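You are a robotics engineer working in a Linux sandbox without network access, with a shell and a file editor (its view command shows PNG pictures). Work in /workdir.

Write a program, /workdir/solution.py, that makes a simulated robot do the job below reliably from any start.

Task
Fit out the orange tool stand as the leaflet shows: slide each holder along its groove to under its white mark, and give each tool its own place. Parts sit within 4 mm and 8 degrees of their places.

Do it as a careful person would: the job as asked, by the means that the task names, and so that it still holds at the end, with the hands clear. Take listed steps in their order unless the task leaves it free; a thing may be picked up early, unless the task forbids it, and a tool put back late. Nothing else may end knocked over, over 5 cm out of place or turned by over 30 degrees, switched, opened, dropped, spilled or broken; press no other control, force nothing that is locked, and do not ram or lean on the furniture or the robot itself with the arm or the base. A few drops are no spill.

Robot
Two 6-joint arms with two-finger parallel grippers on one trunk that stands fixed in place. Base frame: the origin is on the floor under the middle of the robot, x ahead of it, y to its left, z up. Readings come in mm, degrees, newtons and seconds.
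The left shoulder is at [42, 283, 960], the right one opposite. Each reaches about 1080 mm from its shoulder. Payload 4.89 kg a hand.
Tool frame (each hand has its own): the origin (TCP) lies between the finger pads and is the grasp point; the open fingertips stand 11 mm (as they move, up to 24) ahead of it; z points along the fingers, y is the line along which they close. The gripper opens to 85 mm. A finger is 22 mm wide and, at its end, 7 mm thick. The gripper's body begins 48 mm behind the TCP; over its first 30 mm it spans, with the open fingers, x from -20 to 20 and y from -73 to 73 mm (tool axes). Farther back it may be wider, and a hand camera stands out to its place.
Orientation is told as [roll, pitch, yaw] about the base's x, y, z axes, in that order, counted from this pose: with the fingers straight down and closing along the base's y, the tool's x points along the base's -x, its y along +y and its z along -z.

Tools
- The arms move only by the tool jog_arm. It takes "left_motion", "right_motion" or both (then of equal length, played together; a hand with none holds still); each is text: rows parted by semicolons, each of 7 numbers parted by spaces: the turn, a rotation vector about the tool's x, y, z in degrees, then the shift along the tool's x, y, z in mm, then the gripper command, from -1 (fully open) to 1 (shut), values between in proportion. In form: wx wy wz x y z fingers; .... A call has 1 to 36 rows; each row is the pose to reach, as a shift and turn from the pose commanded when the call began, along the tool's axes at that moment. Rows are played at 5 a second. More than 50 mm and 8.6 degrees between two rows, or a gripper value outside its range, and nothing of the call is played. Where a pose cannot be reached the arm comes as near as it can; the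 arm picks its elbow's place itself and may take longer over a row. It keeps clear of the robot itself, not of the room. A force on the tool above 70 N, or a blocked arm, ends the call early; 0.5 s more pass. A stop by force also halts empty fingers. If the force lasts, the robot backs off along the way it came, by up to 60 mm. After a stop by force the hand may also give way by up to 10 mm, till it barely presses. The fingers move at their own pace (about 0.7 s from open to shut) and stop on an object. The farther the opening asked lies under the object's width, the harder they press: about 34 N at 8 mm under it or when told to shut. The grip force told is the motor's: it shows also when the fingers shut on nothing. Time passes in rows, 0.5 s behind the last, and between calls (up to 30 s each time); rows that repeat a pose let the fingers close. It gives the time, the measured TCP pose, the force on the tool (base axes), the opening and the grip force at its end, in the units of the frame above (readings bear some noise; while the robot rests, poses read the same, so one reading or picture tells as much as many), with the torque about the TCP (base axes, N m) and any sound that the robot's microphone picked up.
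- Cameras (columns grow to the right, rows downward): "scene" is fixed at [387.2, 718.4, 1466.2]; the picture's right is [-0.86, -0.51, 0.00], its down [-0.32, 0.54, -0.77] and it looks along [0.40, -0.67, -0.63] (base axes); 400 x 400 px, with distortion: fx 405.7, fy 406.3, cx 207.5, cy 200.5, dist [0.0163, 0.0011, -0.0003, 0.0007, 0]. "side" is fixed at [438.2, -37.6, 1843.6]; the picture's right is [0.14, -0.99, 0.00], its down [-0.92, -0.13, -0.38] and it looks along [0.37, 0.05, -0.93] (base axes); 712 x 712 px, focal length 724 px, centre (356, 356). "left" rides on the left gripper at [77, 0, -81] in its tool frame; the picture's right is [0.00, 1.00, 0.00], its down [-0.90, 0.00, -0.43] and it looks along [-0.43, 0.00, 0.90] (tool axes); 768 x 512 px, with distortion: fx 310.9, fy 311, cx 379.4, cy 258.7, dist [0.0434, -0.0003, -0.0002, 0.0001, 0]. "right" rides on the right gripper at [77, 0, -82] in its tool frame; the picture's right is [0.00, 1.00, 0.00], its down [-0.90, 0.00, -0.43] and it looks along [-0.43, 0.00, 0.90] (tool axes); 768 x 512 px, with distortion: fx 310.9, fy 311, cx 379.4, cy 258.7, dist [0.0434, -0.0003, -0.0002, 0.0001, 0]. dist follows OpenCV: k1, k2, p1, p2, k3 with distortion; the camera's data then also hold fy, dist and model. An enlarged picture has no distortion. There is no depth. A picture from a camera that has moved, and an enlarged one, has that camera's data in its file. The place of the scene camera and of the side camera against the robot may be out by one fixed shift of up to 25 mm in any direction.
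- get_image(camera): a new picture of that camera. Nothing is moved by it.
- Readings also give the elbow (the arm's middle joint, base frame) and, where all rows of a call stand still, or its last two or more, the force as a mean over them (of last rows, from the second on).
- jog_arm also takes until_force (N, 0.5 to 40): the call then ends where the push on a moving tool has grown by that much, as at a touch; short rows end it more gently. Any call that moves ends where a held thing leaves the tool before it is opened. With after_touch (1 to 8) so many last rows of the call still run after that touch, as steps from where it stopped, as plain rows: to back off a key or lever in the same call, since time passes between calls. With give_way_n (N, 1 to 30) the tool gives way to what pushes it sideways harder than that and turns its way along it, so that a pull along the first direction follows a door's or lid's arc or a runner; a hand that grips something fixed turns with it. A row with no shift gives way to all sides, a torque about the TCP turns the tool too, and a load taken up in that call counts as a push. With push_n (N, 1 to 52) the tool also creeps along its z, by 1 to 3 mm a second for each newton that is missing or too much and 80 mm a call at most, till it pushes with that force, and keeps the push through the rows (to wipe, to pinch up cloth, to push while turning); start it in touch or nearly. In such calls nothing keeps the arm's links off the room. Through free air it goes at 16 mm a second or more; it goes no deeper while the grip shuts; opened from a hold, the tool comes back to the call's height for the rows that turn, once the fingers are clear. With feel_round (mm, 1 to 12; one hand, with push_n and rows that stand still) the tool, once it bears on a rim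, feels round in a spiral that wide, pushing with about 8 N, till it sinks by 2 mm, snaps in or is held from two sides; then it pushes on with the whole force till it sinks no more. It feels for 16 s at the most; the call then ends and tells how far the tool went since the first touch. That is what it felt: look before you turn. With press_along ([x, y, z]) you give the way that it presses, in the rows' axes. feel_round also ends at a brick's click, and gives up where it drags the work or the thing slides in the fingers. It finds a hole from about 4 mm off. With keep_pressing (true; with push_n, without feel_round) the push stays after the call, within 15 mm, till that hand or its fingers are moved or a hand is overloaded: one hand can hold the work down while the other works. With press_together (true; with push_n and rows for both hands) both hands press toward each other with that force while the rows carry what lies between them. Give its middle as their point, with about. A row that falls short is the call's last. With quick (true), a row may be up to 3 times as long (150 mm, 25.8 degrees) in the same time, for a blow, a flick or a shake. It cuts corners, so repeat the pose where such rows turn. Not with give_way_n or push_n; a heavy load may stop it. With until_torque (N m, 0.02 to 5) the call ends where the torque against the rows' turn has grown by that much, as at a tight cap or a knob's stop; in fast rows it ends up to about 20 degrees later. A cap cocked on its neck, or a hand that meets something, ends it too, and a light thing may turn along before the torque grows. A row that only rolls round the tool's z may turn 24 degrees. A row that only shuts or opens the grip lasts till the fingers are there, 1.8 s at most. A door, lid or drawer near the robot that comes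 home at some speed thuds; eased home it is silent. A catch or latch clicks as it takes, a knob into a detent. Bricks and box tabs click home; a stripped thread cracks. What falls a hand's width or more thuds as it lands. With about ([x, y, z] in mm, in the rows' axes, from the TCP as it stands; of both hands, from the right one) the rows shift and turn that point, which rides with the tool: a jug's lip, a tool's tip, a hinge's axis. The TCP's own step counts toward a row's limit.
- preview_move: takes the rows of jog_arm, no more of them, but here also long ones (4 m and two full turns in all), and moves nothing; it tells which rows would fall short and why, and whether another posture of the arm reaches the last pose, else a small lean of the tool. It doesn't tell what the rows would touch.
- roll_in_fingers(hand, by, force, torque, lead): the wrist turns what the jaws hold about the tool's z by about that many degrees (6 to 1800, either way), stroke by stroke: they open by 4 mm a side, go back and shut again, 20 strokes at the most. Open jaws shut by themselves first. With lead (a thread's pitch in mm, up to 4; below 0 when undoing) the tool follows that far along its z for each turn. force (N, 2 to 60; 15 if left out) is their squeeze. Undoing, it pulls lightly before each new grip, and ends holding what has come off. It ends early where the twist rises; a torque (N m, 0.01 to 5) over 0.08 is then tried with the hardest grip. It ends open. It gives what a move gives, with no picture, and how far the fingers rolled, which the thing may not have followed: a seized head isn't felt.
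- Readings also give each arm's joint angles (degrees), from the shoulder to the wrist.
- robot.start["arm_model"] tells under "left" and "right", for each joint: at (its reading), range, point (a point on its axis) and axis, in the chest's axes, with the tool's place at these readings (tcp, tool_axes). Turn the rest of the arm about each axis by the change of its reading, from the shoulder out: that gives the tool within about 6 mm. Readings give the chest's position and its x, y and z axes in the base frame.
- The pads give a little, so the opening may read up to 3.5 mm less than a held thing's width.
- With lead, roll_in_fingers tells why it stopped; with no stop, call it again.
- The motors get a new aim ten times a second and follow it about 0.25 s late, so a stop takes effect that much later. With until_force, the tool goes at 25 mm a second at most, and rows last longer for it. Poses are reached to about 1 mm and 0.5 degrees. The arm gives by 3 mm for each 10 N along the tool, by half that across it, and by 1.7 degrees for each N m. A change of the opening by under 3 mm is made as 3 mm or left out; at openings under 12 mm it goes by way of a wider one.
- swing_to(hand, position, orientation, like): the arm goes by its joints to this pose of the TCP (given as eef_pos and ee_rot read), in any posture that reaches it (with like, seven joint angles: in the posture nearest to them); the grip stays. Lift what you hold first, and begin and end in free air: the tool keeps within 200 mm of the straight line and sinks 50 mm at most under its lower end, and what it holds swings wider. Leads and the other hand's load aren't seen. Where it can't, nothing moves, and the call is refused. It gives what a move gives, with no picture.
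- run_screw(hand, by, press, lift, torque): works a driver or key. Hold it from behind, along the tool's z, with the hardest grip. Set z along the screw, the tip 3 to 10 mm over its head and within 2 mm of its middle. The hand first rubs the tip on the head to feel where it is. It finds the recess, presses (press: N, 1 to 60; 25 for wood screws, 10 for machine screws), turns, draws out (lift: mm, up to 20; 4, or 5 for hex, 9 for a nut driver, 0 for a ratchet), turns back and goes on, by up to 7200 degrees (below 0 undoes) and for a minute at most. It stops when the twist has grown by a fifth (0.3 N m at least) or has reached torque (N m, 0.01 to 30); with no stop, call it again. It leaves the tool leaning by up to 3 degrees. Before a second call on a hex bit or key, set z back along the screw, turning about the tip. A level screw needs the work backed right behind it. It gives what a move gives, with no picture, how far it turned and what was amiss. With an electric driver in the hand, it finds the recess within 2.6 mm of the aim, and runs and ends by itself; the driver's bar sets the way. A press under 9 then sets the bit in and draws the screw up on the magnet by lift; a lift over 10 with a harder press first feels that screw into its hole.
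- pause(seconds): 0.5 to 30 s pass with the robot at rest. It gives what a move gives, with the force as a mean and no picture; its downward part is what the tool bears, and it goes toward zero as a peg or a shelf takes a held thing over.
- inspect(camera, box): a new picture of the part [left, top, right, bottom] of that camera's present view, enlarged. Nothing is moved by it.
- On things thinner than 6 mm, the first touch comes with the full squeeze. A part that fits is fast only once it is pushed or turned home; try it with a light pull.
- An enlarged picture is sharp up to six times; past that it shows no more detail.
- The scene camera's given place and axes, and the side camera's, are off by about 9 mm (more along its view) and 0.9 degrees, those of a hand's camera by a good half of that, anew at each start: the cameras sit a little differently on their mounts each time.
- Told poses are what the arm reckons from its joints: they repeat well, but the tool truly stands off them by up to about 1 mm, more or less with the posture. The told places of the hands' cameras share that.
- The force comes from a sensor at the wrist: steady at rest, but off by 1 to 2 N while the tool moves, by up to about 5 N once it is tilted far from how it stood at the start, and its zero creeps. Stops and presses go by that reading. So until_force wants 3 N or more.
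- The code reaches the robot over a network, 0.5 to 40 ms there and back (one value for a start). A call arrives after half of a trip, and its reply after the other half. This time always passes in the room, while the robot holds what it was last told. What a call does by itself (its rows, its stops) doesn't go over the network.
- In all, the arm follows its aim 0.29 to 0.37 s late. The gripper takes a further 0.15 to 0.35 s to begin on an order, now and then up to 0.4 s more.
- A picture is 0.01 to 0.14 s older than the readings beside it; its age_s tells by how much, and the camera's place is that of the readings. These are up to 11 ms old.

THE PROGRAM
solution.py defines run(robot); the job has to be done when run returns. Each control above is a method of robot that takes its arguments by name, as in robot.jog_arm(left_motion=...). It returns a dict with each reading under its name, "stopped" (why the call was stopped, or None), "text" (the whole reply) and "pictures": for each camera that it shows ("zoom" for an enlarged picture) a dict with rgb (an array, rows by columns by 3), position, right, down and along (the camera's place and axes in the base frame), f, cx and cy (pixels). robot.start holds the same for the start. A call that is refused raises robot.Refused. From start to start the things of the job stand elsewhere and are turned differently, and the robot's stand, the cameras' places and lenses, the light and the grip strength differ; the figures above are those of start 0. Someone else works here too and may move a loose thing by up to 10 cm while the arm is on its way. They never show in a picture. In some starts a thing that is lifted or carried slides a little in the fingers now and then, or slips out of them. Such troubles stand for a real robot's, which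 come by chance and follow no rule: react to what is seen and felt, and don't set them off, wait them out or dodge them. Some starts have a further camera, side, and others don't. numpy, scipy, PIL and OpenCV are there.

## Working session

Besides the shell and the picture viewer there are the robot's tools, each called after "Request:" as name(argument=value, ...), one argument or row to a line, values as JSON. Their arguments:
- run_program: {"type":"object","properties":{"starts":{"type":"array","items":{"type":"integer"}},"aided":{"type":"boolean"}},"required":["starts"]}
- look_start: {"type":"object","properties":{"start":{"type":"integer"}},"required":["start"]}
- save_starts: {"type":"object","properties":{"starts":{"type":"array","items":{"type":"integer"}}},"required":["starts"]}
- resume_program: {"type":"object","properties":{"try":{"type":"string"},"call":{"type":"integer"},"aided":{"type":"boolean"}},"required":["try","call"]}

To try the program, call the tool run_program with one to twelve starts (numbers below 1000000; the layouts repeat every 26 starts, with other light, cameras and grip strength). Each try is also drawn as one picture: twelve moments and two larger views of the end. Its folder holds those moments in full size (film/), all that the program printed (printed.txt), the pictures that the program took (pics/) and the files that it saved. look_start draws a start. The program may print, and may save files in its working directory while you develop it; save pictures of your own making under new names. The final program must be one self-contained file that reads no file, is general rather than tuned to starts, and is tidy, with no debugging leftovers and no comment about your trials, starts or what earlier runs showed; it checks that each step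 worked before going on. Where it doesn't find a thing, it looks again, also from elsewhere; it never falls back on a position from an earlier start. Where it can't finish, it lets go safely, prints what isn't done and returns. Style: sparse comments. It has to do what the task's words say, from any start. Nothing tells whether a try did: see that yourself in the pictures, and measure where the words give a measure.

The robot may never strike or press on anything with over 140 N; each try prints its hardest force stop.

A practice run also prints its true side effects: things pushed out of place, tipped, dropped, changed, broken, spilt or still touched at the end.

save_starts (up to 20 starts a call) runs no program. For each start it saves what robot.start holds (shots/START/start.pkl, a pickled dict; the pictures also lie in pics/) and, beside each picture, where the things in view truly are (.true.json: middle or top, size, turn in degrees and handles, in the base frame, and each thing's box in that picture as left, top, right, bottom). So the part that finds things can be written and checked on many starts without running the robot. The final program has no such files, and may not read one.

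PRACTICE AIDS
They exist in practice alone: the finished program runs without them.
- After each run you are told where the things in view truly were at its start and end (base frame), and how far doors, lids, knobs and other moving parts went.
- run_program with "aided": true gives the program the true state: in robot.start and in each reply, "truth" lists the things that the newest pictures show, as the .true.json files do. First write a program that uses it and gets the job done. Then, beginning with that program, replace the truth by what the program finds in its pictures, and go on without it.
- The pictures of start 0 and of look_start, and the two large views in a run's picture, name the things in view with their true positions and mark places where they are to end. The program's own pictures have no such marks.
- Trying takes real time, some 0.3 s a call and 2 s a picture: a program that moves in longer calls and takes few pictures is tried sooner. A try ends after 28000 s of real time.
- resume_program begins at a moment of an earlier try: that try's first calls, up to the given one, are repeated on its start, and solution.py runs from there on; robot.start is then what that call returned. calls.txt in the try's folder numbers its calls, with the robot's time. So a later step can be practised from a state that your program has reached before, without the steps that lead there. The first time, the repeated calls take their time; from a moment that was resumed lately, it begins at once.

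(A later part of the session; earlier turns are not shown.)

```bash
cd /workdir; ls; ls runs/013_start0 | head -30; wc -l src/*.py; wc runs/013_start0/log.txt
```

```text
ba.py
build.py
dev.py
dev_log.py
dev_short.py
dev_survey.py
lib.py
meas.py
mock.py
mont.py
pics
runs
shots
solution.py
src
start0
t1.py
t10.py
t11.py
t2.py
t3.py
t4.py
t5.py
t6.py
t7.py
t8.py
t9.py
tr.py
calls.txt
film
film.png
log.txt
pics
printed.txt
solution.py
v001.pkl
v002.pkl
v003.pkl
v004.pkl
v005.pkl
v006.pkl
v007.pkl
v008.pkl
v009.pkl
v010.pkl
v011.pkl
v012.pkl
v013.pkl
v014.pkl
v015.pkl
v016.pkl
v017.pkl
v018.pkl
v019.pkl
v020.pkl
v021.pkl
v022.pkl
v023.pkl
  223 src/a_geom.py
   45 src/b_stand.py
  139 src/c_arm.py
  188 src/d_parts.py
  201 src/e_vision.py
  114 src/f_search.py
  175 src/g_hand.py
  204 src/h_shop.py
  136 src/i_plan.py
  395 src/j_job.py
 1820 total
  899 11526 59208 runs/013_start0/log.txt
```

```bash
cd /workdir; cat src/j_job.py
```

```text
# ---------------------------------------------------------------- the steps of the leaflet

class Step:
    """A part, its support, its place in the support's frame and the poses in that frame that lead there."""

    def __init__(self, part, support, place, way):
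        self.part, self.support, self.place, self.way, self.failed = part, support, place, np.array(way), []

    @property
    def goal(self):
        return self.support.T @ self.place

    @property
    def path(self):
        return self.support.T @ self.way

    def carried(self, shop):
        bodies = shop.bodies(self.part)
        gap = gaps(moved(self.path, self.part.model.balls), bodies).min(axis=0)
        return np.where([body is self.support for body in bodies], FAR, gap)

    def options(self, shop):
        return [Options(shop, arm, self.part, self.path, CLEAR, self.carried(shop)) for arm in shop.arms]

    def sight(self, shop, arm):
        """Looks at the load and its support. Returns what gives the tool's pose for the part's in the support's frame."""
        view = arm.look()
        shop.sight_load(arm, view)
        support, hand = shop.sight(view, self.support, self.part.middle), inv(arm.hold)
        return lambda local: support @ local @ hand

    def error(self):
        """How far the part's middle is from its place, in the support's axes."""
        return apply(inv(self.support.T), self.part.middle) - apply(self.place, self.part.shape.middle)

    def correction(self):
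        """The point of the part to push, the way to push it and the fingers' opening, if it needs that."""
        return None


class Hang(Step):
    """A holder enters its groove at one end of the board. If only held for so far, it is pushed for the rest."""

    SLACK = shift(-0.65, 0, 0.85)
    OFFSETS = [(0, 0), (0.9, 0), (-0.9, 0), (0, 1.1), (0, -1.1), (0.9, 1.1), (-0.9, -1.1), (0.9, -1.1), (-0.9, 1.1),
               (1.8, 0), (-1.8, 0), (0, 2.2), (0, -2.2)]

    def __init__(self, part, board, side, tongue_width, flank, held_for=np.inf):
        mark, self.groove = MARKS[part.name]
        self.side, self.flank, self.mouth = side, np.array(flank, float), side * (BOARD_END + tongue_width / 2)
        self.depth = min(held_for, abs(self.mouth - mark))
        way = [shift(-35, 0, 20) @ self.entered(-10), self.entered(-10)]
        way += [self.entered(d) for d in np.linspace(0, self.depth, int(self.depth / 40) + 2)]
        super().__init__(part, board, shift(-0.65, mark, self.groove - NECK) @ turn(EY, -1.0), way)

    def entered(self, depth):
        return self.SLACK @ shift(0, self.mouth - self.side * depth, self.groove - NECK)

    def deliver(self, shop, arm):
        tool = self.sight(shop, arm)
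        arm.line(tool(self.entered(-10)), 8, until_force=6)
        for _ in range(2):
            tool = self.sight(shop, arm)
            for x, z in self.OFFSETS:
                offset = shift(x, 0, z)
                arm.reach(tool(offset @ self.entered(-3)))
                bias = arm.aim @ inv(tool(offset @ self.entered(-3)))
                arm.line(bias @ tool(offset @ self.entered(7)), 0.8, until_force=4)
                if self.progress(arm, tool) > 3:
                    return self.slide(arm, tool)
                arm.line(bias @ tool(offset @ self.entered(-3)))
            arm.line(tool(self.entered(-10)))
        arm.line(tool(self.way[0]))
        raise Trouble(f"the {self.part.name} does not enter its groove")

    def progress(self, arm, tool):
        return -self.side * (arm.T[:3, 3] - tool(self.entered(0))[:3, 3]) @ self.support.T[:3, 1]

    def slide(self, arm, tool):
        along = -self.side * self.support.T[:3, 1]
        for _ in range(8):
            rest = self.depth - self.progress(arm, tool)
            if rest < 1:
                break
            arm.line(shift(rest * along) @ arm.aim, 5, until_force=12)

    def correction(self):
        miss = self.error()[1]
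        if abs(miss) > 1.8:
            return self.flank * (1, np.sign(miss), 1), -miss * self.support.T[:3, 1], 0


class Lower(Step):
    """A part goes straight down into its holder, by so far."""

    def __init__(self, part, holder, place, depth):
        self.depth = depth
        super().__init__(part, holder, place, [shift(0, 0, z) @ place for z in np.linspace(depth + 14, 0, 4)])

    def deliver(self, shop, arm):
        for x, y in (0, 0), (0, 0), (2, 0), (-2, 0), (0, 2), (0, -2):
            tool = self.sight(shop, arm)
            arm.reach(tool(shift(x, y, self.depth + 5) @ self.place))
            bias = arm.aim @ inv(tool(shift(x, y, self.depth + 5) @ self.place))
            if arm.line(bias @ tool(shift(x, y, self.depth - 8) @ self.place), 1.5, until_force=3):
                arm.line(bias @ tool(shift(0, 0, 4) @ self.place), 5, until_force=5)
                arm.line(bias @ tool(self.place), 1, until_force=3)
            if (arm.T[:3, 3] - tool(self.place)[:3, 3])[2] < 4:
                return
            arm.line(tool(self.way[0]), 15)
        raise Trouble(f"the {self.part.name} does not go in")


class Loop(Step):
    """A ring goes over a peg. If it has to be let go early, it is pushed for the rest."""

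    def __init__(self, part, peg, bore, middle, let_go):
        def at(x, drop=0):
            return shift(x, 0, PEG_HEIGHT - drop) @ turn(EY, -90)

        way = [at(-95), at(-65), at(let_go), at(let_go, bore - 7.5)]
        super().__init__(part, peg, at(middle, bore - 6.5), way)

    def deliver(self, shop, arm):
        tool = self.sight(shop, arm)
        arm.line(tool(self.way[0]))
        for local in self.way[1:-1]:
            if not arm.line(tool(local), 4, until_force=4):
                arm.line(tool(self.way[0]))
                raise Trouble(f"the {self.part.name} catches on its peg")
        arm.line(tool(self.way[-1]), 2, until_force=3)

    def correction(self):
        miss = self.error()[0]
        if miss < -2:
            front = -self.support.T[:3, 0] * self.part.shape.high[2] + 10 * EZ
            return front @ self.part.T[:3, :3], -miss * self.support.T[:3, 0], 40


def leaflet(parts, board):
    def in_rack(rack, names, level, depths):
        return [Lower(parts[name], parts[rack], shift(HOLE_DEPTH, y, level), depth)
                for name, y, depth in zip(names, (-HOLE_PITCH, 0, HOLE_PITCH), depths)]

    return [Hang(parts["pocket"], board, -1, 50, (-20, 31, 16)),
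            Lower(parts["cork block"], parts["pocket"], shift(-22.8, 0, 35.4), 30),
            Hang(parts["walnut rack"], board, 1, 70, (-20, 56, 14), 55),
            *in_rack("walnut rack", ("gold centre", "black centre", "silver centre"), 27.7 - 40, (40, 40, 40)),
            Hang(parts["beech rack"], board, 1, 70, (-20, 56, 11), 55),
            *in_rack("beech rack", ("blue tool", "green tool", "red tool"), 21.7, (85, 75, 60)),
            Hang(parts["inner peg"], board, -1, 34, (-20, 6.5, PEG_HEIGHT)),
            Hang(parts["outer peg"], board, -1, 34, (-20, 6.5, PEG_HEIGHT)),
            Loop(parts["tape"], parts["outer peg"], 25, -18.2, -18.2),
            Loop(parts["disc"], parts["inner peg"], 13, -12.2, -42)]


# ---------------------------------------------------------------- the job

class Fitter(Workshop):
    def __init__(self, robot):
        super().__init__(robot)
        self.steps = leaflet(self.parts, self.board)
        self.step_of = {step.part: step for step in self.steps}
        self.lanes = Body("lanes", plain(box((-95, 70), (-325, 325), (0, 300)), box((0, 400), (-260, 260), (0, 300))))

    @contextlib.contextmanager
    def turn_of(self, step):
        """Plans as if the steps before this one were done."""
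        earlier = [(s, s.part.T) for s in self.steps[:self.steps.index(step)] if not s.part.placed]
        for s, _ in earlier:
            s.part.T, s.part.placed = s.goal, True
        try:
            yield
        finally:
            for s, T in earlier:
                s.part.T, s.part.placed = T, False

    def take(self, pick):
        arm, part, ready = pick.arm, pick.part, min(pick.width + SPARE, WIDE_OPEN)
        roomy = gaps(arm.balls(pick.start[None], WIDE_OPEN), self.bodies()).min() > 8
        arm.asked = WIDE_OPEN if roomy else ready
        self.go(arm, pick.start)
        self.confirm(arm.look(), part)
        grasp = part.T @ pick.hand
        arm.asked = ready
        arm.line(grasp @ shift(0, 0, -BACK))
        arm.reach(grasp @ shift(0, 0, -0.7 * BACK))
        grasp = arm.aim @ shift(0, 0, 0.7 * BACK)
        arm.line(grasp, 5, until_force=6)
        if apart(arm.T, grasp)[0] < 3.5:
            arm.grip(pick.width - 11)
            if pick.width - 6 < arm.opening < pick.width + 4:
                arm.load, arm.hold = part, pick.hold
                for away in pick.away:
                    arm.line(grasp @ away, 12)
                return
            arm.grip(ready)
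        arm.line(grasp @ shift(0, 0, -BACK), 15)
        raise Trouble(f"the fingers missed the {part.name}")

    def let_go(self, arm):
        part, arm.load = arm.load, None
        part.T = arm.T @ arm.hold
        arm.grip(arm.opening + SPARE)
        arm.line(arm.aim @ shift(0, 0, -CLEAR), 10)

    def set_down(self, arm, swept=np.zeros((0, 4))):
        """Puts the load on a free spot of the bench from which it can best be taken to its place."""
        part, step, count = arm.load, self.step_of[arm.load], 6000
        self.sight_load(arm, arm.look())
        self.lanes.T = self.board.T
        with self.turn_of(step):
            places = step.options(self)
        for rest in sorted(part.model.rests, key=lambda rest: angle(rest[2, :3], part.model.rests[0][2, :3])):
            low, high = BENCH_LOW + part.shape.radius + 12, (120, 500)
            spots = np.c_[np.zeros((count, 2)), self.rng.uniform(-180, 180, count), self.rng.uniform(low, high, (count, 2)), np.zeros(count)]
            spots = self.board.T @ twists(spots) @ rest @ part.model.symmetries[self.rng.integers(len(part.model.symmetries), size=count)]
            spots = spots[~np.isnan(joints(arm.hand, spots @ inv(arm.hold))[:, 0])][:1500]
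            balls = moved(spots, part.model.balls[::1 + len(part.model.balls) // 40] + (0, 0, 0, 25))
            room = gaps(balls, self.bodies(part, self.fixed["bench"]) + [self.lanes]).min(axis=1) + 25
            centres = apply(spots, [part.shape.middle])
            low = swept[swept[:, 2] - swept[:, 3] < self.board.T[2, 3] + 100]
            room = np.minimum(room, np.min(norm(centres - low[:, :3]) - low[:, 3], axis=1, initial=200) - part.shape.radius + 5)
            spots, room = spots[room > 10], room[room > 10]
            rating = Rating(self, arm, part, lifts(spots) @ inv(arm.hold), arm.opening, arm.opening + SPARE, CLEAR)
            cost = rating.cost + 3 * (1 - room / 55) ** 2 + 20 * rating.blocked.any(axis=1)
            best = []
            for i in np.argsort(cost + self.rng.uniform(0, 1, len(cost)))[:24]:
                if cost[i] < 20:
                    with self.turn_of(step):
                        onward = direct_pick(self, part, spots[i], places)
                    best.append((cost[i] + (onward.cost if onward else 40), i))
            if best:
                i = min(best)[1]
                self.go(arm, rating.q[0, i])
                self.sight_load(arm, arm.look())
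                seat = spots[i] @ inv(arm.hold)
                arm.line(shift(0, 0, 7) @ seat, 5, until_force=5)
                arm.line(shift(0, 0, -2) @ seat, 0.6, until_force=3)
                self.let_go(arm)
                part.T = spots[i]
                return
        raise Trouble(f"there is no room to put the {part.name} down")

    def move_aside(self, part, swept=np.zeros((0, 4)), depth=0):
        pick = any_pick(self, part, self.step_of[part].failed)
        if pick is None or depth > 2:
            raise Trouble(f"the {part.name} is out of reach")
        if pick.blockers:
            return self.move_aside(pick.blockers[0], np.vstack([swept, pick.swept]), depth + 1)
        self.attempt(pick)
        self.set_down(pick.arm, swept)

    def attempt(self, pick):
        try:
            self.take(pick)
        except Moved:
            raise
        except Trouble:
            self.step_of[pick.part].failed.append(pick)
            raise

    def fetch(self, step):
        """Takes the step's part in a way that suits its place, after moving it or what is in the way if need be."""
        for _ in range(8):
            for part in self.parts.values():
                if part.T is None and (part is step.part or part.last_seen is not None):
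                    self.seek(part)
            places = step.options(self)
            if min(place.cost.min() for place in places) == np.inf:
                break
            pick = direct_pick(self, step.part, step.part.T, places, step.failed)
            if pick is None:
                self.move_aside(step.part)
            elif pick.blockers:
                self.move_aside(pick.blockers[0], pick.swept)
            else:
                self.attempt(pick)
                return pick.arm
        raise Trouble(f"there is no way to take the {step.part.name} to its place")

    def bring(self, arm, step):
        """Carries the load to the start of its way."""
        hands = step.part.model.symmetries @ inv(arm.hold)
        rating = Rating(self, arm, step.part, step.path[:, None] @ hands, arm.opening, arm.opening + SPARE, CLEAR, step.carried(self))
        i = np.argmin(rating.cost)
        if rating.cost[i] == np.inf or rating.blocked[i].any():
            raise Trouble(f"the {step.part.name} is held the wrong way")
        arm.hold = inv(hands[i])
        self.go(arm, rating.q[0, i])

    def push(self, part, point, way, opening):
        """Pushes a point of a hung part along a way with the fingertips."""
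        along, length, tip = unit(way), norm(way), fingertip(opening)
        turns = np.array([swing(EZ, along) @ turn(EZ, spin) @ turn(EY, tilt)
                          for spin in range(0, 360, 15) for tilt in range(-70, 71, 10)])
        fingers = moved(turns, gripper(opening))
        lead = np.max(fingers[..., :3] @ along + fingers[..., 3], axis=1)
        edge = turns[:, :3, 2] * tip + turns[:, :3, 0] * 11 * np.clip(3 * turns[:, :3, 0] @ along, -1, 1)[:, None]
        turns[:, :3, 3] = apply(part.T, point) - edge + (edge @ along - lead)[:, None] * along
        tools = np.array([shift(d * along) @ turns for d in np.linspace(-12, length, int(length / 40) + 2)])
        tools = np.concatenate([tools[:1] @ shift(0, 0, -CLEAR), tools])
        choices = []
        for arm in self.arms:
            rating = Rating(self, arm, part, tools, opening, opening, CLEAR)
            cost = rating.cost + 0.5 * arm.parked + (2 if opening else 0.5) * (1 - turns[:, :3, 2] @ along)
            cost += 20 * bool(opening) * turns[:, 2, 1] ** 2 + 20 * rating.blocked.any(axis=1)
            choices.append((cost.min(), arm, rating, np.argmin(cost)))
        cost, arm, rating, i = min(choices, key=lambda choice: choice[0])
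        if cost > 20:
            raise Trouble(f"there is no room to push the {part.name}")
        arm.asked = opening
        self.go(arm, rating.q[0, i])
        arm.reach(tools[1, i])
        arm.line(shift((length + 12) * along) @ arm.aim, 4, until_force=12)
        gone = np.clip((arm.T[:3, 3] - turns[i, :3, 3]) @ along, 0, None)
        part.T = shift(gone * along) @ part.T
        arm.line(shift(-6 * along) @ arm.aim)
        arm.line(arm.aim @ shift(0, 0, -CLEAR), 15)
        return arm

    def check(self, step, arm):
        """Finds the part near where it was left on the stand, from more sides if need be."""
        part, views = step.part, []
        for _ in range(3):
            if views or arm is None:
                _, arm, q = self.vantage(self.arms, part.middle[None], np.ones(1), 230, views)
                if arm is None:
                    break
                self.go(arm, q)
            if arm.asked < WIDE_OPEN and gaps(arm.balls(arm.q[None], WIDE_OPEN), self.bodies()).min() > 6:
                arm.grip(WIDE_OPEN)
            views.append(arm.look())
            support = self.sight(views[-1], step.support, part.middle)
            start = support @ inv(step.support.T) @ part.T
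            fit = Fit(views[-1:], part.shape, start, freedoms((1.5, 2, 1.5), (1.5, 2.5, 1.5)), self.bodies(part))
            if fit.agreement > 0.35 and fit.seen > 30:
                part.T = step.support.T @ inv(support) @ fit.T
                return
        self.lose(part)
        raise Trouble(f"the {part.name} is not on the stand")

    def settle(self, step, arm=None):
        """Checks a part on the stand and pushes it to its place if it is short of it."""
        for _ in range(4):
            self.check(step, arm)
            correction = step.correction()
            if correction is None:
                break
            arm = self.push(step.part, *correction)
        distance, degrees = step.part.off(step.goal)
        if distance > 3.5 or degrees > 7:
            raise Trouble(f"the {step.part.name} is {distance:.0f} mm and {degrees:.0f} degrees off its place")

    def do(self, step):
        arm = None
        if not step.part.placed:
            arm = self.fetch(step)
            self.bring(arm, step)
            step.deliver(self, arm)
            self.let_go(arm)
            step.part.placed = True
        self.settle(step, arm)

    def recover(self, trouble):
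        """Frees the hands after a trouble."""
        for arm in self.arms:
            if arm.load and not isinstance(trouble, Dropped):
                try:
                    self.set_down(arm)
                except Dropped:
                    pass
            if arm.load:
                arm.load.T = arm.T @ arm.hold
                self.lose(arm.load)
                arm.load = None

    def fit_out(self):
        self.survey()
        for step in self.steps:
            for _ in range(5 if step.support is self.board or step.support.placed else 0):
                try:
                    self.do(step)
                    break
                except Trouble as trouble:
                    print(trouble)
                    self.recover(trouble)
        for arm in self.arms:
            self.park(arm)


def run(robot):
    Fitter(robot).fit_out()
```

```bash
cd /workdir; cat src/h_shop.py src/g_hand.py
```

```text
# ---------------------------------------------------------------- looking

LIKELY = 0.29

class Workshop:
    """What is known of the bench, and how to learn more by looking."""

    def __init__(self, robot):
        self.rng = np.random.default_rng(1)
        self.left, self.right = self.arms = [Arm(robot, hand, self.rng) for hand in HANDS]
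        self.left.other, self.right.other = self.right, self.left
        self.fixed = {name: Body(name, shape) for name, shape in furniture().items()}
        self.board = self.fixed["board"]
        self.parts = {name: Part(name, model) for kind, model in models().items()
                      for name in (("inner peg", "outer peg") if kind == "peg" else (kind,))}
        self.unexplored = Body("unexplored bench", plain(box((-282, 411), (-451, 960), (0, 115))))

    def bodies(self, *but):
        everything = [*self.fixed.values(), *self.parts.values(), self.unexplored]
        return [body for body in everything if body.T is not None and body not in but]

    def park(self, arm):
        if not arm.parked:
            arm.travel(arm.rest, self.bodies())

    def go(self, arm, q):
        """Parks the other arm and travels to q; a load stays over the bench."""
        def over_bench(places):
            return np.all(apply(inv(self.board.T), places)[:, :2] > BENCH_LOW + 20, axis=1)

        self.park(arm.other)
        arm.travel(q, self.bodies(arm.load), over_bench if arm.load else None)

    def vantage(self, arms, points, need, distance, used=()):
        """The arm and joint angles from which a camera sees the most of the points, from a new side."""
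        count, rng = 4000, self.rng
        target = points[rng.choice(len(points), count, p=need / need.sum())]
        along = unit(rng.normal(size=(count, 3)) * (0.5, 0.5, 0) + (0.2, 0, -1))
        right = unit(np.cross(rng.normal(size=(count, 3)), along))
        eyes = target - along * distance * rng.uniform(0.85, 1.3, (count, 1))
        cameras = np.tile(np.eye(4), (count, 1, 1))
        cameras[:, :3] = np.stack([right, np.cross(along, right), along, eyes], axis=-1)
        cameras = cameras @ turn(EX, -12)
        options = []
        for arm in arms:
            q = joints(arm.hand, cameras @ inv(CAMERA))
            index = np.flatnonzero(~np.isnan(q[:, 0]))
            local = apply(inv(cameras[index]), points)
            x, y = local[..., 0] / local[..., 2], local[..., 1] / local[..., 2]
            seen = (local[..., 2] > 0) & (np.abs(x) < 1.0) & (y > -0.68) & (y < 0.15)
            a, b = apply(inv(self.board.T), eyes[index])[:, None] - 9 * EX, apply(inv(self.board.T), points) - 9 * EX
            cross = a + (b - a) * (a[..., :1] / (a - b)[..., :1])
            seen &= (a[..., 0] * b[..., 0] > 0) | (np.abs(cross[..., 1]) > BOARD_END + 12) | (cross[..., 2] > BOARD_TOP + 20)
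            gain = (seen * worth(eyes[index, None] - points, distance)) @ need
            gain *= np.exp(-norm((q[index] - arm.q) * STRIDE) / 3000) * (1 - 0.5 * strain(q[index]))
            for view in used:
                gain *= np.clip(norm(eyes[index] - view.T[:3, 3]) / (0.5 * distance), 0.1, 1)
            options += [(g, arm, q[i]) for g, i in zip(gain, index) if g > 0]
        options.sort(key=lambda option: -option[0])
        for gain, arm, q in options[:300]:
            balls = arm.balls(q[None], WIDE_OPEN)
            if min(gaps(balls, self.bodies()).min(), arm.own_gap(balls, arm.other.rest)[0]) > 18:
                return gain, arm, q
        return 0, None, None

    def locate_stand(self):
        views = []
        for pitch, yaw in (-35, -12), (-20, 15), (-45, -35):
            for arm in self.arms:
                T = shift(540, 270 * arm.side, 1150) @ turn(EZ, yaw * arm.side) @ turn(EY, pitch) @ FINGERS_DOWN
                arm.asked = WIDE_OPEN
                arm.travel(joints(arm.hand, T)[0], [])
            views += [arm.look() for arm in self.arms]
            self.board.T = find_stand(views, self.rng)
            if self.calibrate(views):
                return views
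        raise Trouble("the orange stand is not to be seen")

    def calibrate(self, views):
        found = calibrate(views, self.board, self.fixed["feet"].shape, [arm.mount for arm in self.arms])
        for body in self.fixed.values():
            body.T = self.board.T
        return found

    def bench_points(self, spacing, centre=None, radius=np.inf):
        x, y = np.meshgrid(np.arange(BENCH_LOW[0] + 10, BENCH_HIGH[0], spacing), np.arange(BENCH_LOW[1] + 10, 560, spacing))
        points = np.c_[x.ravel(), y.ravel(), np.zeros(x.size)]
        points = apply(self.board.T, points[self.board.shape.distance(points + 15 * EZ) > 5])
        return points if centre is None else points[norm((points - centre)[:, :2]) < radius]

    def search(self, views, centre=None, radius=np.inf):
        screens = [self.fixed[name] for name in ("board", "posts", "block", "clamp post", "shelf")]
        return Search(views, self.bench_points(4.5, centre, radius), self.bench_points(20), screens)

    def explore(self, arms, points, need, used, distance=300):
        """Takes a picture of the points that need it most, and lessens their need."""
        gain, arm, q = self.vantage(arms, points + 15 * EZ, need, distance, used)
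        if gain < 0.004 * len(points):
            return []
        arm.asked = WIDE_OPEN
        self.go(arm, q)
        view = arm.look()
        need *= 1 - 0.6 * worth(view.T[:3, 3] - points, distance) * view.shows(points + 15 * EZ, [self.board])
        return [view]

    def survey(self):
        """Finds the stand, then the parts."""
        views = self.locate_stand()
        self.unexplored.T = self.board.T
        points = self.bench_points(35)
        x, y = apply(inv(self.board.T), points)[:, :2].T
        close = []
        for arm in self.arms:
            need = np.where((x < 0) | (y > 0), 1.0, 0.5) * np.clip(0.5 + arm.side * y / 200, 0, 1)
            for _ in range(5):
                close += self.explore([arm], points, need, close)
        views += close
        self.calibrate(views)
        for _ in range(4):
            search = self.search(views)
            for part in self.parts.values():
                if part.T is None:
                    score, T = search.find(part.model, self.bodies(self.unexplored))
                    part.T = T if score > LIKELY else None
            if all(part.T is not None for part in self.parts.values()):
                break
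            need = np.exp(-3 * sum(worth(view.T[:3, 3] - points, 300) * view.shows(points + 15 * EZ, search.screens)
                                   for view in views))
            for _ in range(2):
                views += self.explore(self.arms, points, need, views)
        self.unexplored.T = None

    def seek(self, part):
        """Looks for a part that is not where it was: first near there, then all over the bench."""
        for centre, radius, looks in (part.last_seen, 150, 3), (None, np.inf, 8):
            points, views = self.bench_points(30, centre, radius), []
            need = np.ones(len(points))
            for _ in range(looks if len(points) and (centre is not None or radius == np.inf) else 0):
                views += self.explore(self.arms, points, need, views)
                if len(views) > 1:
                    score, T = self.search(views, centre, radius).find(part.model, self.bodies(part), fallen=True)
                    if score > LIKELY + 0.05:
                        part.T = T
                        return
        raise Trouble(f"the {part.name} is not to be found")

    def lose(self, part):
        part.last_seen, part.T, part.placed = part.middle, None, False

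    def confirm(self, view, target):
        """Brings the loose parts in a view up to date. Raises Moved if the target or another one has been moved."""
        changed = []
        for part in [part for part in self.bodies() if isinstance(part, Part) and not part.placed]:
            others, T = self.bodies(part), part.T
            if part is not target and norm(part.middle - view.T[:3, 3]) > 330:
                continue
            fit = Fit([view], part.shape, T, freedoms((0.5, 0.5, 3), (3, 3, 0.4)), others)
            if part is not target and (fit.seen < 40 or fit.agreement > 0.35):
                continue
            search = self.search([view], part.middle, 125)
            here = search.judge(part.model, fit.T, others)[0]
            score, elsewhere = search.find(part.model, others)
            if score > max(1.2 * here, LIKELY):
                part.T = elsewhere
            elif part is target and here < LIKELY - 0.08:
                self.lose(part)
                raise Moved(f"the {part.name} is gone")
            elif part is target:
                part.T = fit.T
            if max(part.off(T)) > 5:
                changed.append(part.name)
        if changed:
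            raise Moved(f"the {changed[0]} has moved")

    def sight_load(self, arm, view):
        """Measures how the load sits in the fingers."""
        part, pads = arm.load, apply(inv(arm.hold), (fingertip(arm.opening) - 12) * EZ)
        freedom, others = freedoms((1.5, 6, 1.5), (4, 0.7, 4), arm.T), self.bodies(part)

        def fit(x=0, z=0, degrees=0):
            T = arm.T @ shift(x, 0, z) @ turn(EY, degrees) @ arm.hold
            return Fit([view], part.shape, T, freedom, others, (2.5, 1.0, 0.5, 0.3), pads)

        best = fit()
        if best.agreement < 0.5:
            trials = [fit(*start) for start in itertools.product((-6, 0, 6), (-3, 4, 11), (-12, 0, 12))]
            best = max(trials + [best], key=lambda trial: trial.agreement + 0.05 * (trial is best))
        if best.agreement > 0.25:
            arm.hold = inv(arm.T) @ best.T
        part.T = arm.T @ arm.hold

    def sight(self, view, body, near):
        """The pose of the board or of a hung holder as this picture shows it, the truest near a point."""
        others = self.bodies(body)
        freedom = freedoms((0.1, 0.1, 0.15), (1, 1, 1))
        board = Fit([view], self.board.shape, self.board.T, freedom, self.bodies(self.board), (1.5, 0.7, 0.4),
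                    apply(inv(self.board.T), near))
        T = board.T @ inv(self.board.T) @ body.T if board.agreement > 0.4 else body.T
        if body is self.board:
            return T
        fit = Fit([view], body.shape, T, freedoms((0.2, 0.7, 0.4), (0.5, 2, 0.5), self.board.T), others, (2, 1, 0.5))
        return fit.T if fit.agreement > 0.3 and fit.seen > 30 else T


# ---------------------------------------------------------------- moving

class Trouble(Exception):
    """A step did not go as planned."""


class Dropped(Trouble):
    pass


class Moved(Trouble):
    pass


STRIDE = np.array([14, 14, 9, 5, 5, 3.0])


class Arm:
    """One arm: its readings, the pose it was last told, its camera and what it holds."""

    def __init__(self, robot, hand, rng):
        self.robot, self.hand, self.rng = robot, hand, rng
        self.mount, self.asked = np.eye(4), WIDE_OPEN
        self.other = self.load = self.hold = None
        self.read(robot.start)
        self.aim = self.T
        self.side = FLIP[hand][1, 1]
        self.rest = joints(hand, shift(400, 560 * self.side, 1170) @ FINGERS_DOWN)[0]

    def read(self, reply):
        rot, place, self.opening, force, angles = (reply[f"{self.hand}_{key}"] for key in
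                                                   ("ee_rot", "eef_pos", "opening", "contact_force", "joint angles"))
        self.T = pose(Rotation.from_euler("xyz", rot, degrees=True).as_matrix(), place) @ FINGERS_DOWN
        self.force, self.q = np.array(force, float), np.delete(np.array(angles, float), 2)

    @property
    def parked(self):
        return np.abs(self.q - self.rest).max() < 3

    def look(self, at=None, zoom=1.0):
        """A picture of the camera's whole view, or an enlarged one round a point."""
        picture = self.robot.start["pictures"][self.hand]
        size = np.array(picture["rgb"].shape[1::-1])
        corner = np.zeros(2)
        if at is not None:
            local = apply(inv(self.T @ CAMERA @ self.mount), at)
            corner = np.clip(local[:2] / local[2] * picture["f"] + size / 2 - size / zoom / 2, 0, size - size / zoom)
        reply = self.robot.inspect(camera=self.hand, box=[int(v) for v in (*corner, *(corner + size / zoom))])
        balls = [arm.balls(arm.q[None], arm.opening)[0] for arm in (self, self.other)]
        return View(reply["pictures"]["zoom"], self.T, self.mount, np.vstack([balls[0][:-3], balls[1]]))

    def play(self, poses, **options):
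        """Takes the tool through the poses. Returns False if it was stopped on the way."""
        while poses:
            back, rows = inv(self.aim), []
            for T in poses[:36]:
                if apart(self.aim, T)[1] > 150:
                    break
                step = back @ T
                rows.append(" ".join(f"{v:.4f}" for v in (*np.degrees(rotvec(step)), *step[:3, 3], 1 - self.asked / 42.5)))
            reply = self.robot.jog_arm(**{self.hand + "_motion": ";".join(rows)}, **options)
            self.read(reply)
            self.aim, poses = self.T if reply["stopped"] else poses[len(rows) - 1], poses[len(rows):]
            if self.load and self.opening < self.asked + 2.5:
                raise Dropped(f"the {self.load.name} left the fingers")
            if reply["stopped"]:
                return False
            distance, degrees = apart(self.aim, self.T)
            if distance > 8 or degrees > 4:
                self.aim = self.T
                return False
        return True

    def grip(self, opening):
        self.asked = float(np.clip(opening, 0, WIDE_OPEN))
        self.play([self.aim])

    def line(self, T, step=40.0, **options):
        distance, degrees = apart(self.aim, T)
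        return self.play(blend(self.aim, T, int(max(distance / step, degrees / min(step, 7))) + 1) + [T], **options)

    def reach(self, T):
        """Goes straight to a pose and makes up for what the arm falls short by."""
        self.line(T)
        distance, degrees = apart(T, self.T)
        if 0.3 < distance + degrees < 4:
            self.play([T @ inv(self.T) @ self.aim] * 2)

    def balls(self, q, opening, load=None):
        """The arm, the balls of a load in the tool's frame, and the gripper, for rows of joint angles."""
        T = tool_poses(self.hand, q)
        carried = [] if load is None else [moved(T, load)]
        return np.concatenate([arm_balls(self.hand, q), *carried, moved(T, gripper(opening))], axis=1)

    def own_gap(self, balls, other_q):
        """How far these balls keep from the trunk, the arm's own links and the other arm."""
        body = np.concatenate([balls[:, :33], balls[:, -9:]], axis=1)
        other = self.other.balls(other_q[None], WIDE_OPEN)
        return np.min([(balls[:, 20:, 0] - balls[:, 20:, 3]).min(axis=1) - 200,
                       ball_gaps(balls[:, -3:], balls[:, :24]) + 5, ball_gaps(balls[:, -12:-3], balls[:, :19]) - 20,
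                       ball_gaps(body, np.concatenate([other[:, :33], other[:, -9:]], axis=1)) - 45], axis=0)

    def clearance(self, q, bodies):
        load = moved(self.hold, self.load.model.balls) if self.load else None
        balls = self.balls(q, max(self.opening, self.asked), load)
        return np.minimum(gaps(balls, bodies).min(axis=1, initial=FAR), self.own_gap(balls, self.other.q))

    def way(self, goal, bodies, allowed=None):
        """Joint angles to pass on a free way to goal, or None. allowed tells where the tool may go."""
        ends = np.array([self.q, goal])
        tips, room = tool_poses(self.hand, ends)[:, :3, 3], self.clearance(ends, bodies)

        def free(q):
            places = tool_poses(self.hand, q)[:, :3, 3]
            away = norm(places[:, None] - tips)
            good = self.clearance(q, bodies) > np.minimum((room - 1 + 0.12 * away).min(axis=1), 16)
            return good if allowed is None else good & (allowed(places) | (away.min(axis=1) < 60))

        def free_between(a, b):
            q = np.linspace(a, b, int(norm((b - a) * STRIDE) / 14) + 3)
            return free(q[::4]).all() and free(q).all()

        def shortened(nodes):
            way, i = [], 0
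            while i < len(nodes) - 1:
                i = next(j for j in range(len(nodes) - 1, i, -1) if j == i + 1 or free_between(nodes[i], nodes[j]))
                way.append(nodes[i])
            return way

        if free_between(*ends):
            return [goal]
        nodes, known = ends, {}
        for count in 400, 800, 1600:
            share = np.clip(self.rng.uniform(-0.3, 1.3, (count, 1)), 0, 1)
            T = tool_poses(self.hand, ends[0] + share * (ends[1] - ends[0]))
            size = self.rng.uniform(0.05, 1, (count, 1))
            T[:, :3, 3] += size * self.rng.uniform((-350, -200, -40), (60, 200, 300), (count, 3))
            T[:, :3, :3] = Rotation.from_rotvec(0.2 * size * self.rng.normal(size=(count, 3))).as_matrix() @ T[:, :3, :3]
            q = joints(self.hand, T)
            q = q[~np.isnan(q[:, 0])]
            nodes = np.vstack([nodes, q[free(q)]])
            length = cdist(nodes * STRIDE, nodes * STRIDE)
            cost = (length + 20) ** 2 * (length <= np.sort(length, axis=1)[:, min(40, len(nodes) - 1), None])
            for _ in range(150):
                for (i, j), good in known.items():
                    if not good:
                        cost[i, j] = cost[j, i] = 0
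                before, path = dijkstra(cost, False, 0, return_predecessors=True)[1], [1]
                while path[-1] > 0:
                    path.append(before[path[-1]])
                if path[-1] < 0:
                    break
                edges = list(zip(path, path[1:]))
                known.update({(i, j): free_between(nodes[i], nodes[j]) for i, j in edges if (i, j) not in known})
                if all(known[edge] for edge in edges):
                    return shortened(nodes[path[::-1]])
        return None

    def travel(self, goal, bodies, allowed=None):
        """Goes through free air to the joint angles goal."""
        way = self.way(goal, bodies, allowed)
        if way is None:
            raise Trouble("there is no free way for the arm")
        poses = []
        for a, b in zip([self.q] + way, way):
            share = np.linspace(0, 1, 41)
            fine = tool_poses(self.hand, a + share[:, None] * (b - a))
            time = np.cumsum([0] + [max(d / 45, r / 7.7, 1e-6) for d, r in map(apart, fine, fine[1:])])
            steps = np.r_[0.4, np.ones(int(time[-1])), 0.5, 0.15]
            share = np.interp(np.cumsum(steps) / steps.sum() * time[-1], time, share)
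            poses += list(tool_poses(self.hand, a + share[:, None] * (b - a)))
        if not self.play(poses + poses[-1:]):
            raise Trouble("the arm was stopped on its way")
```

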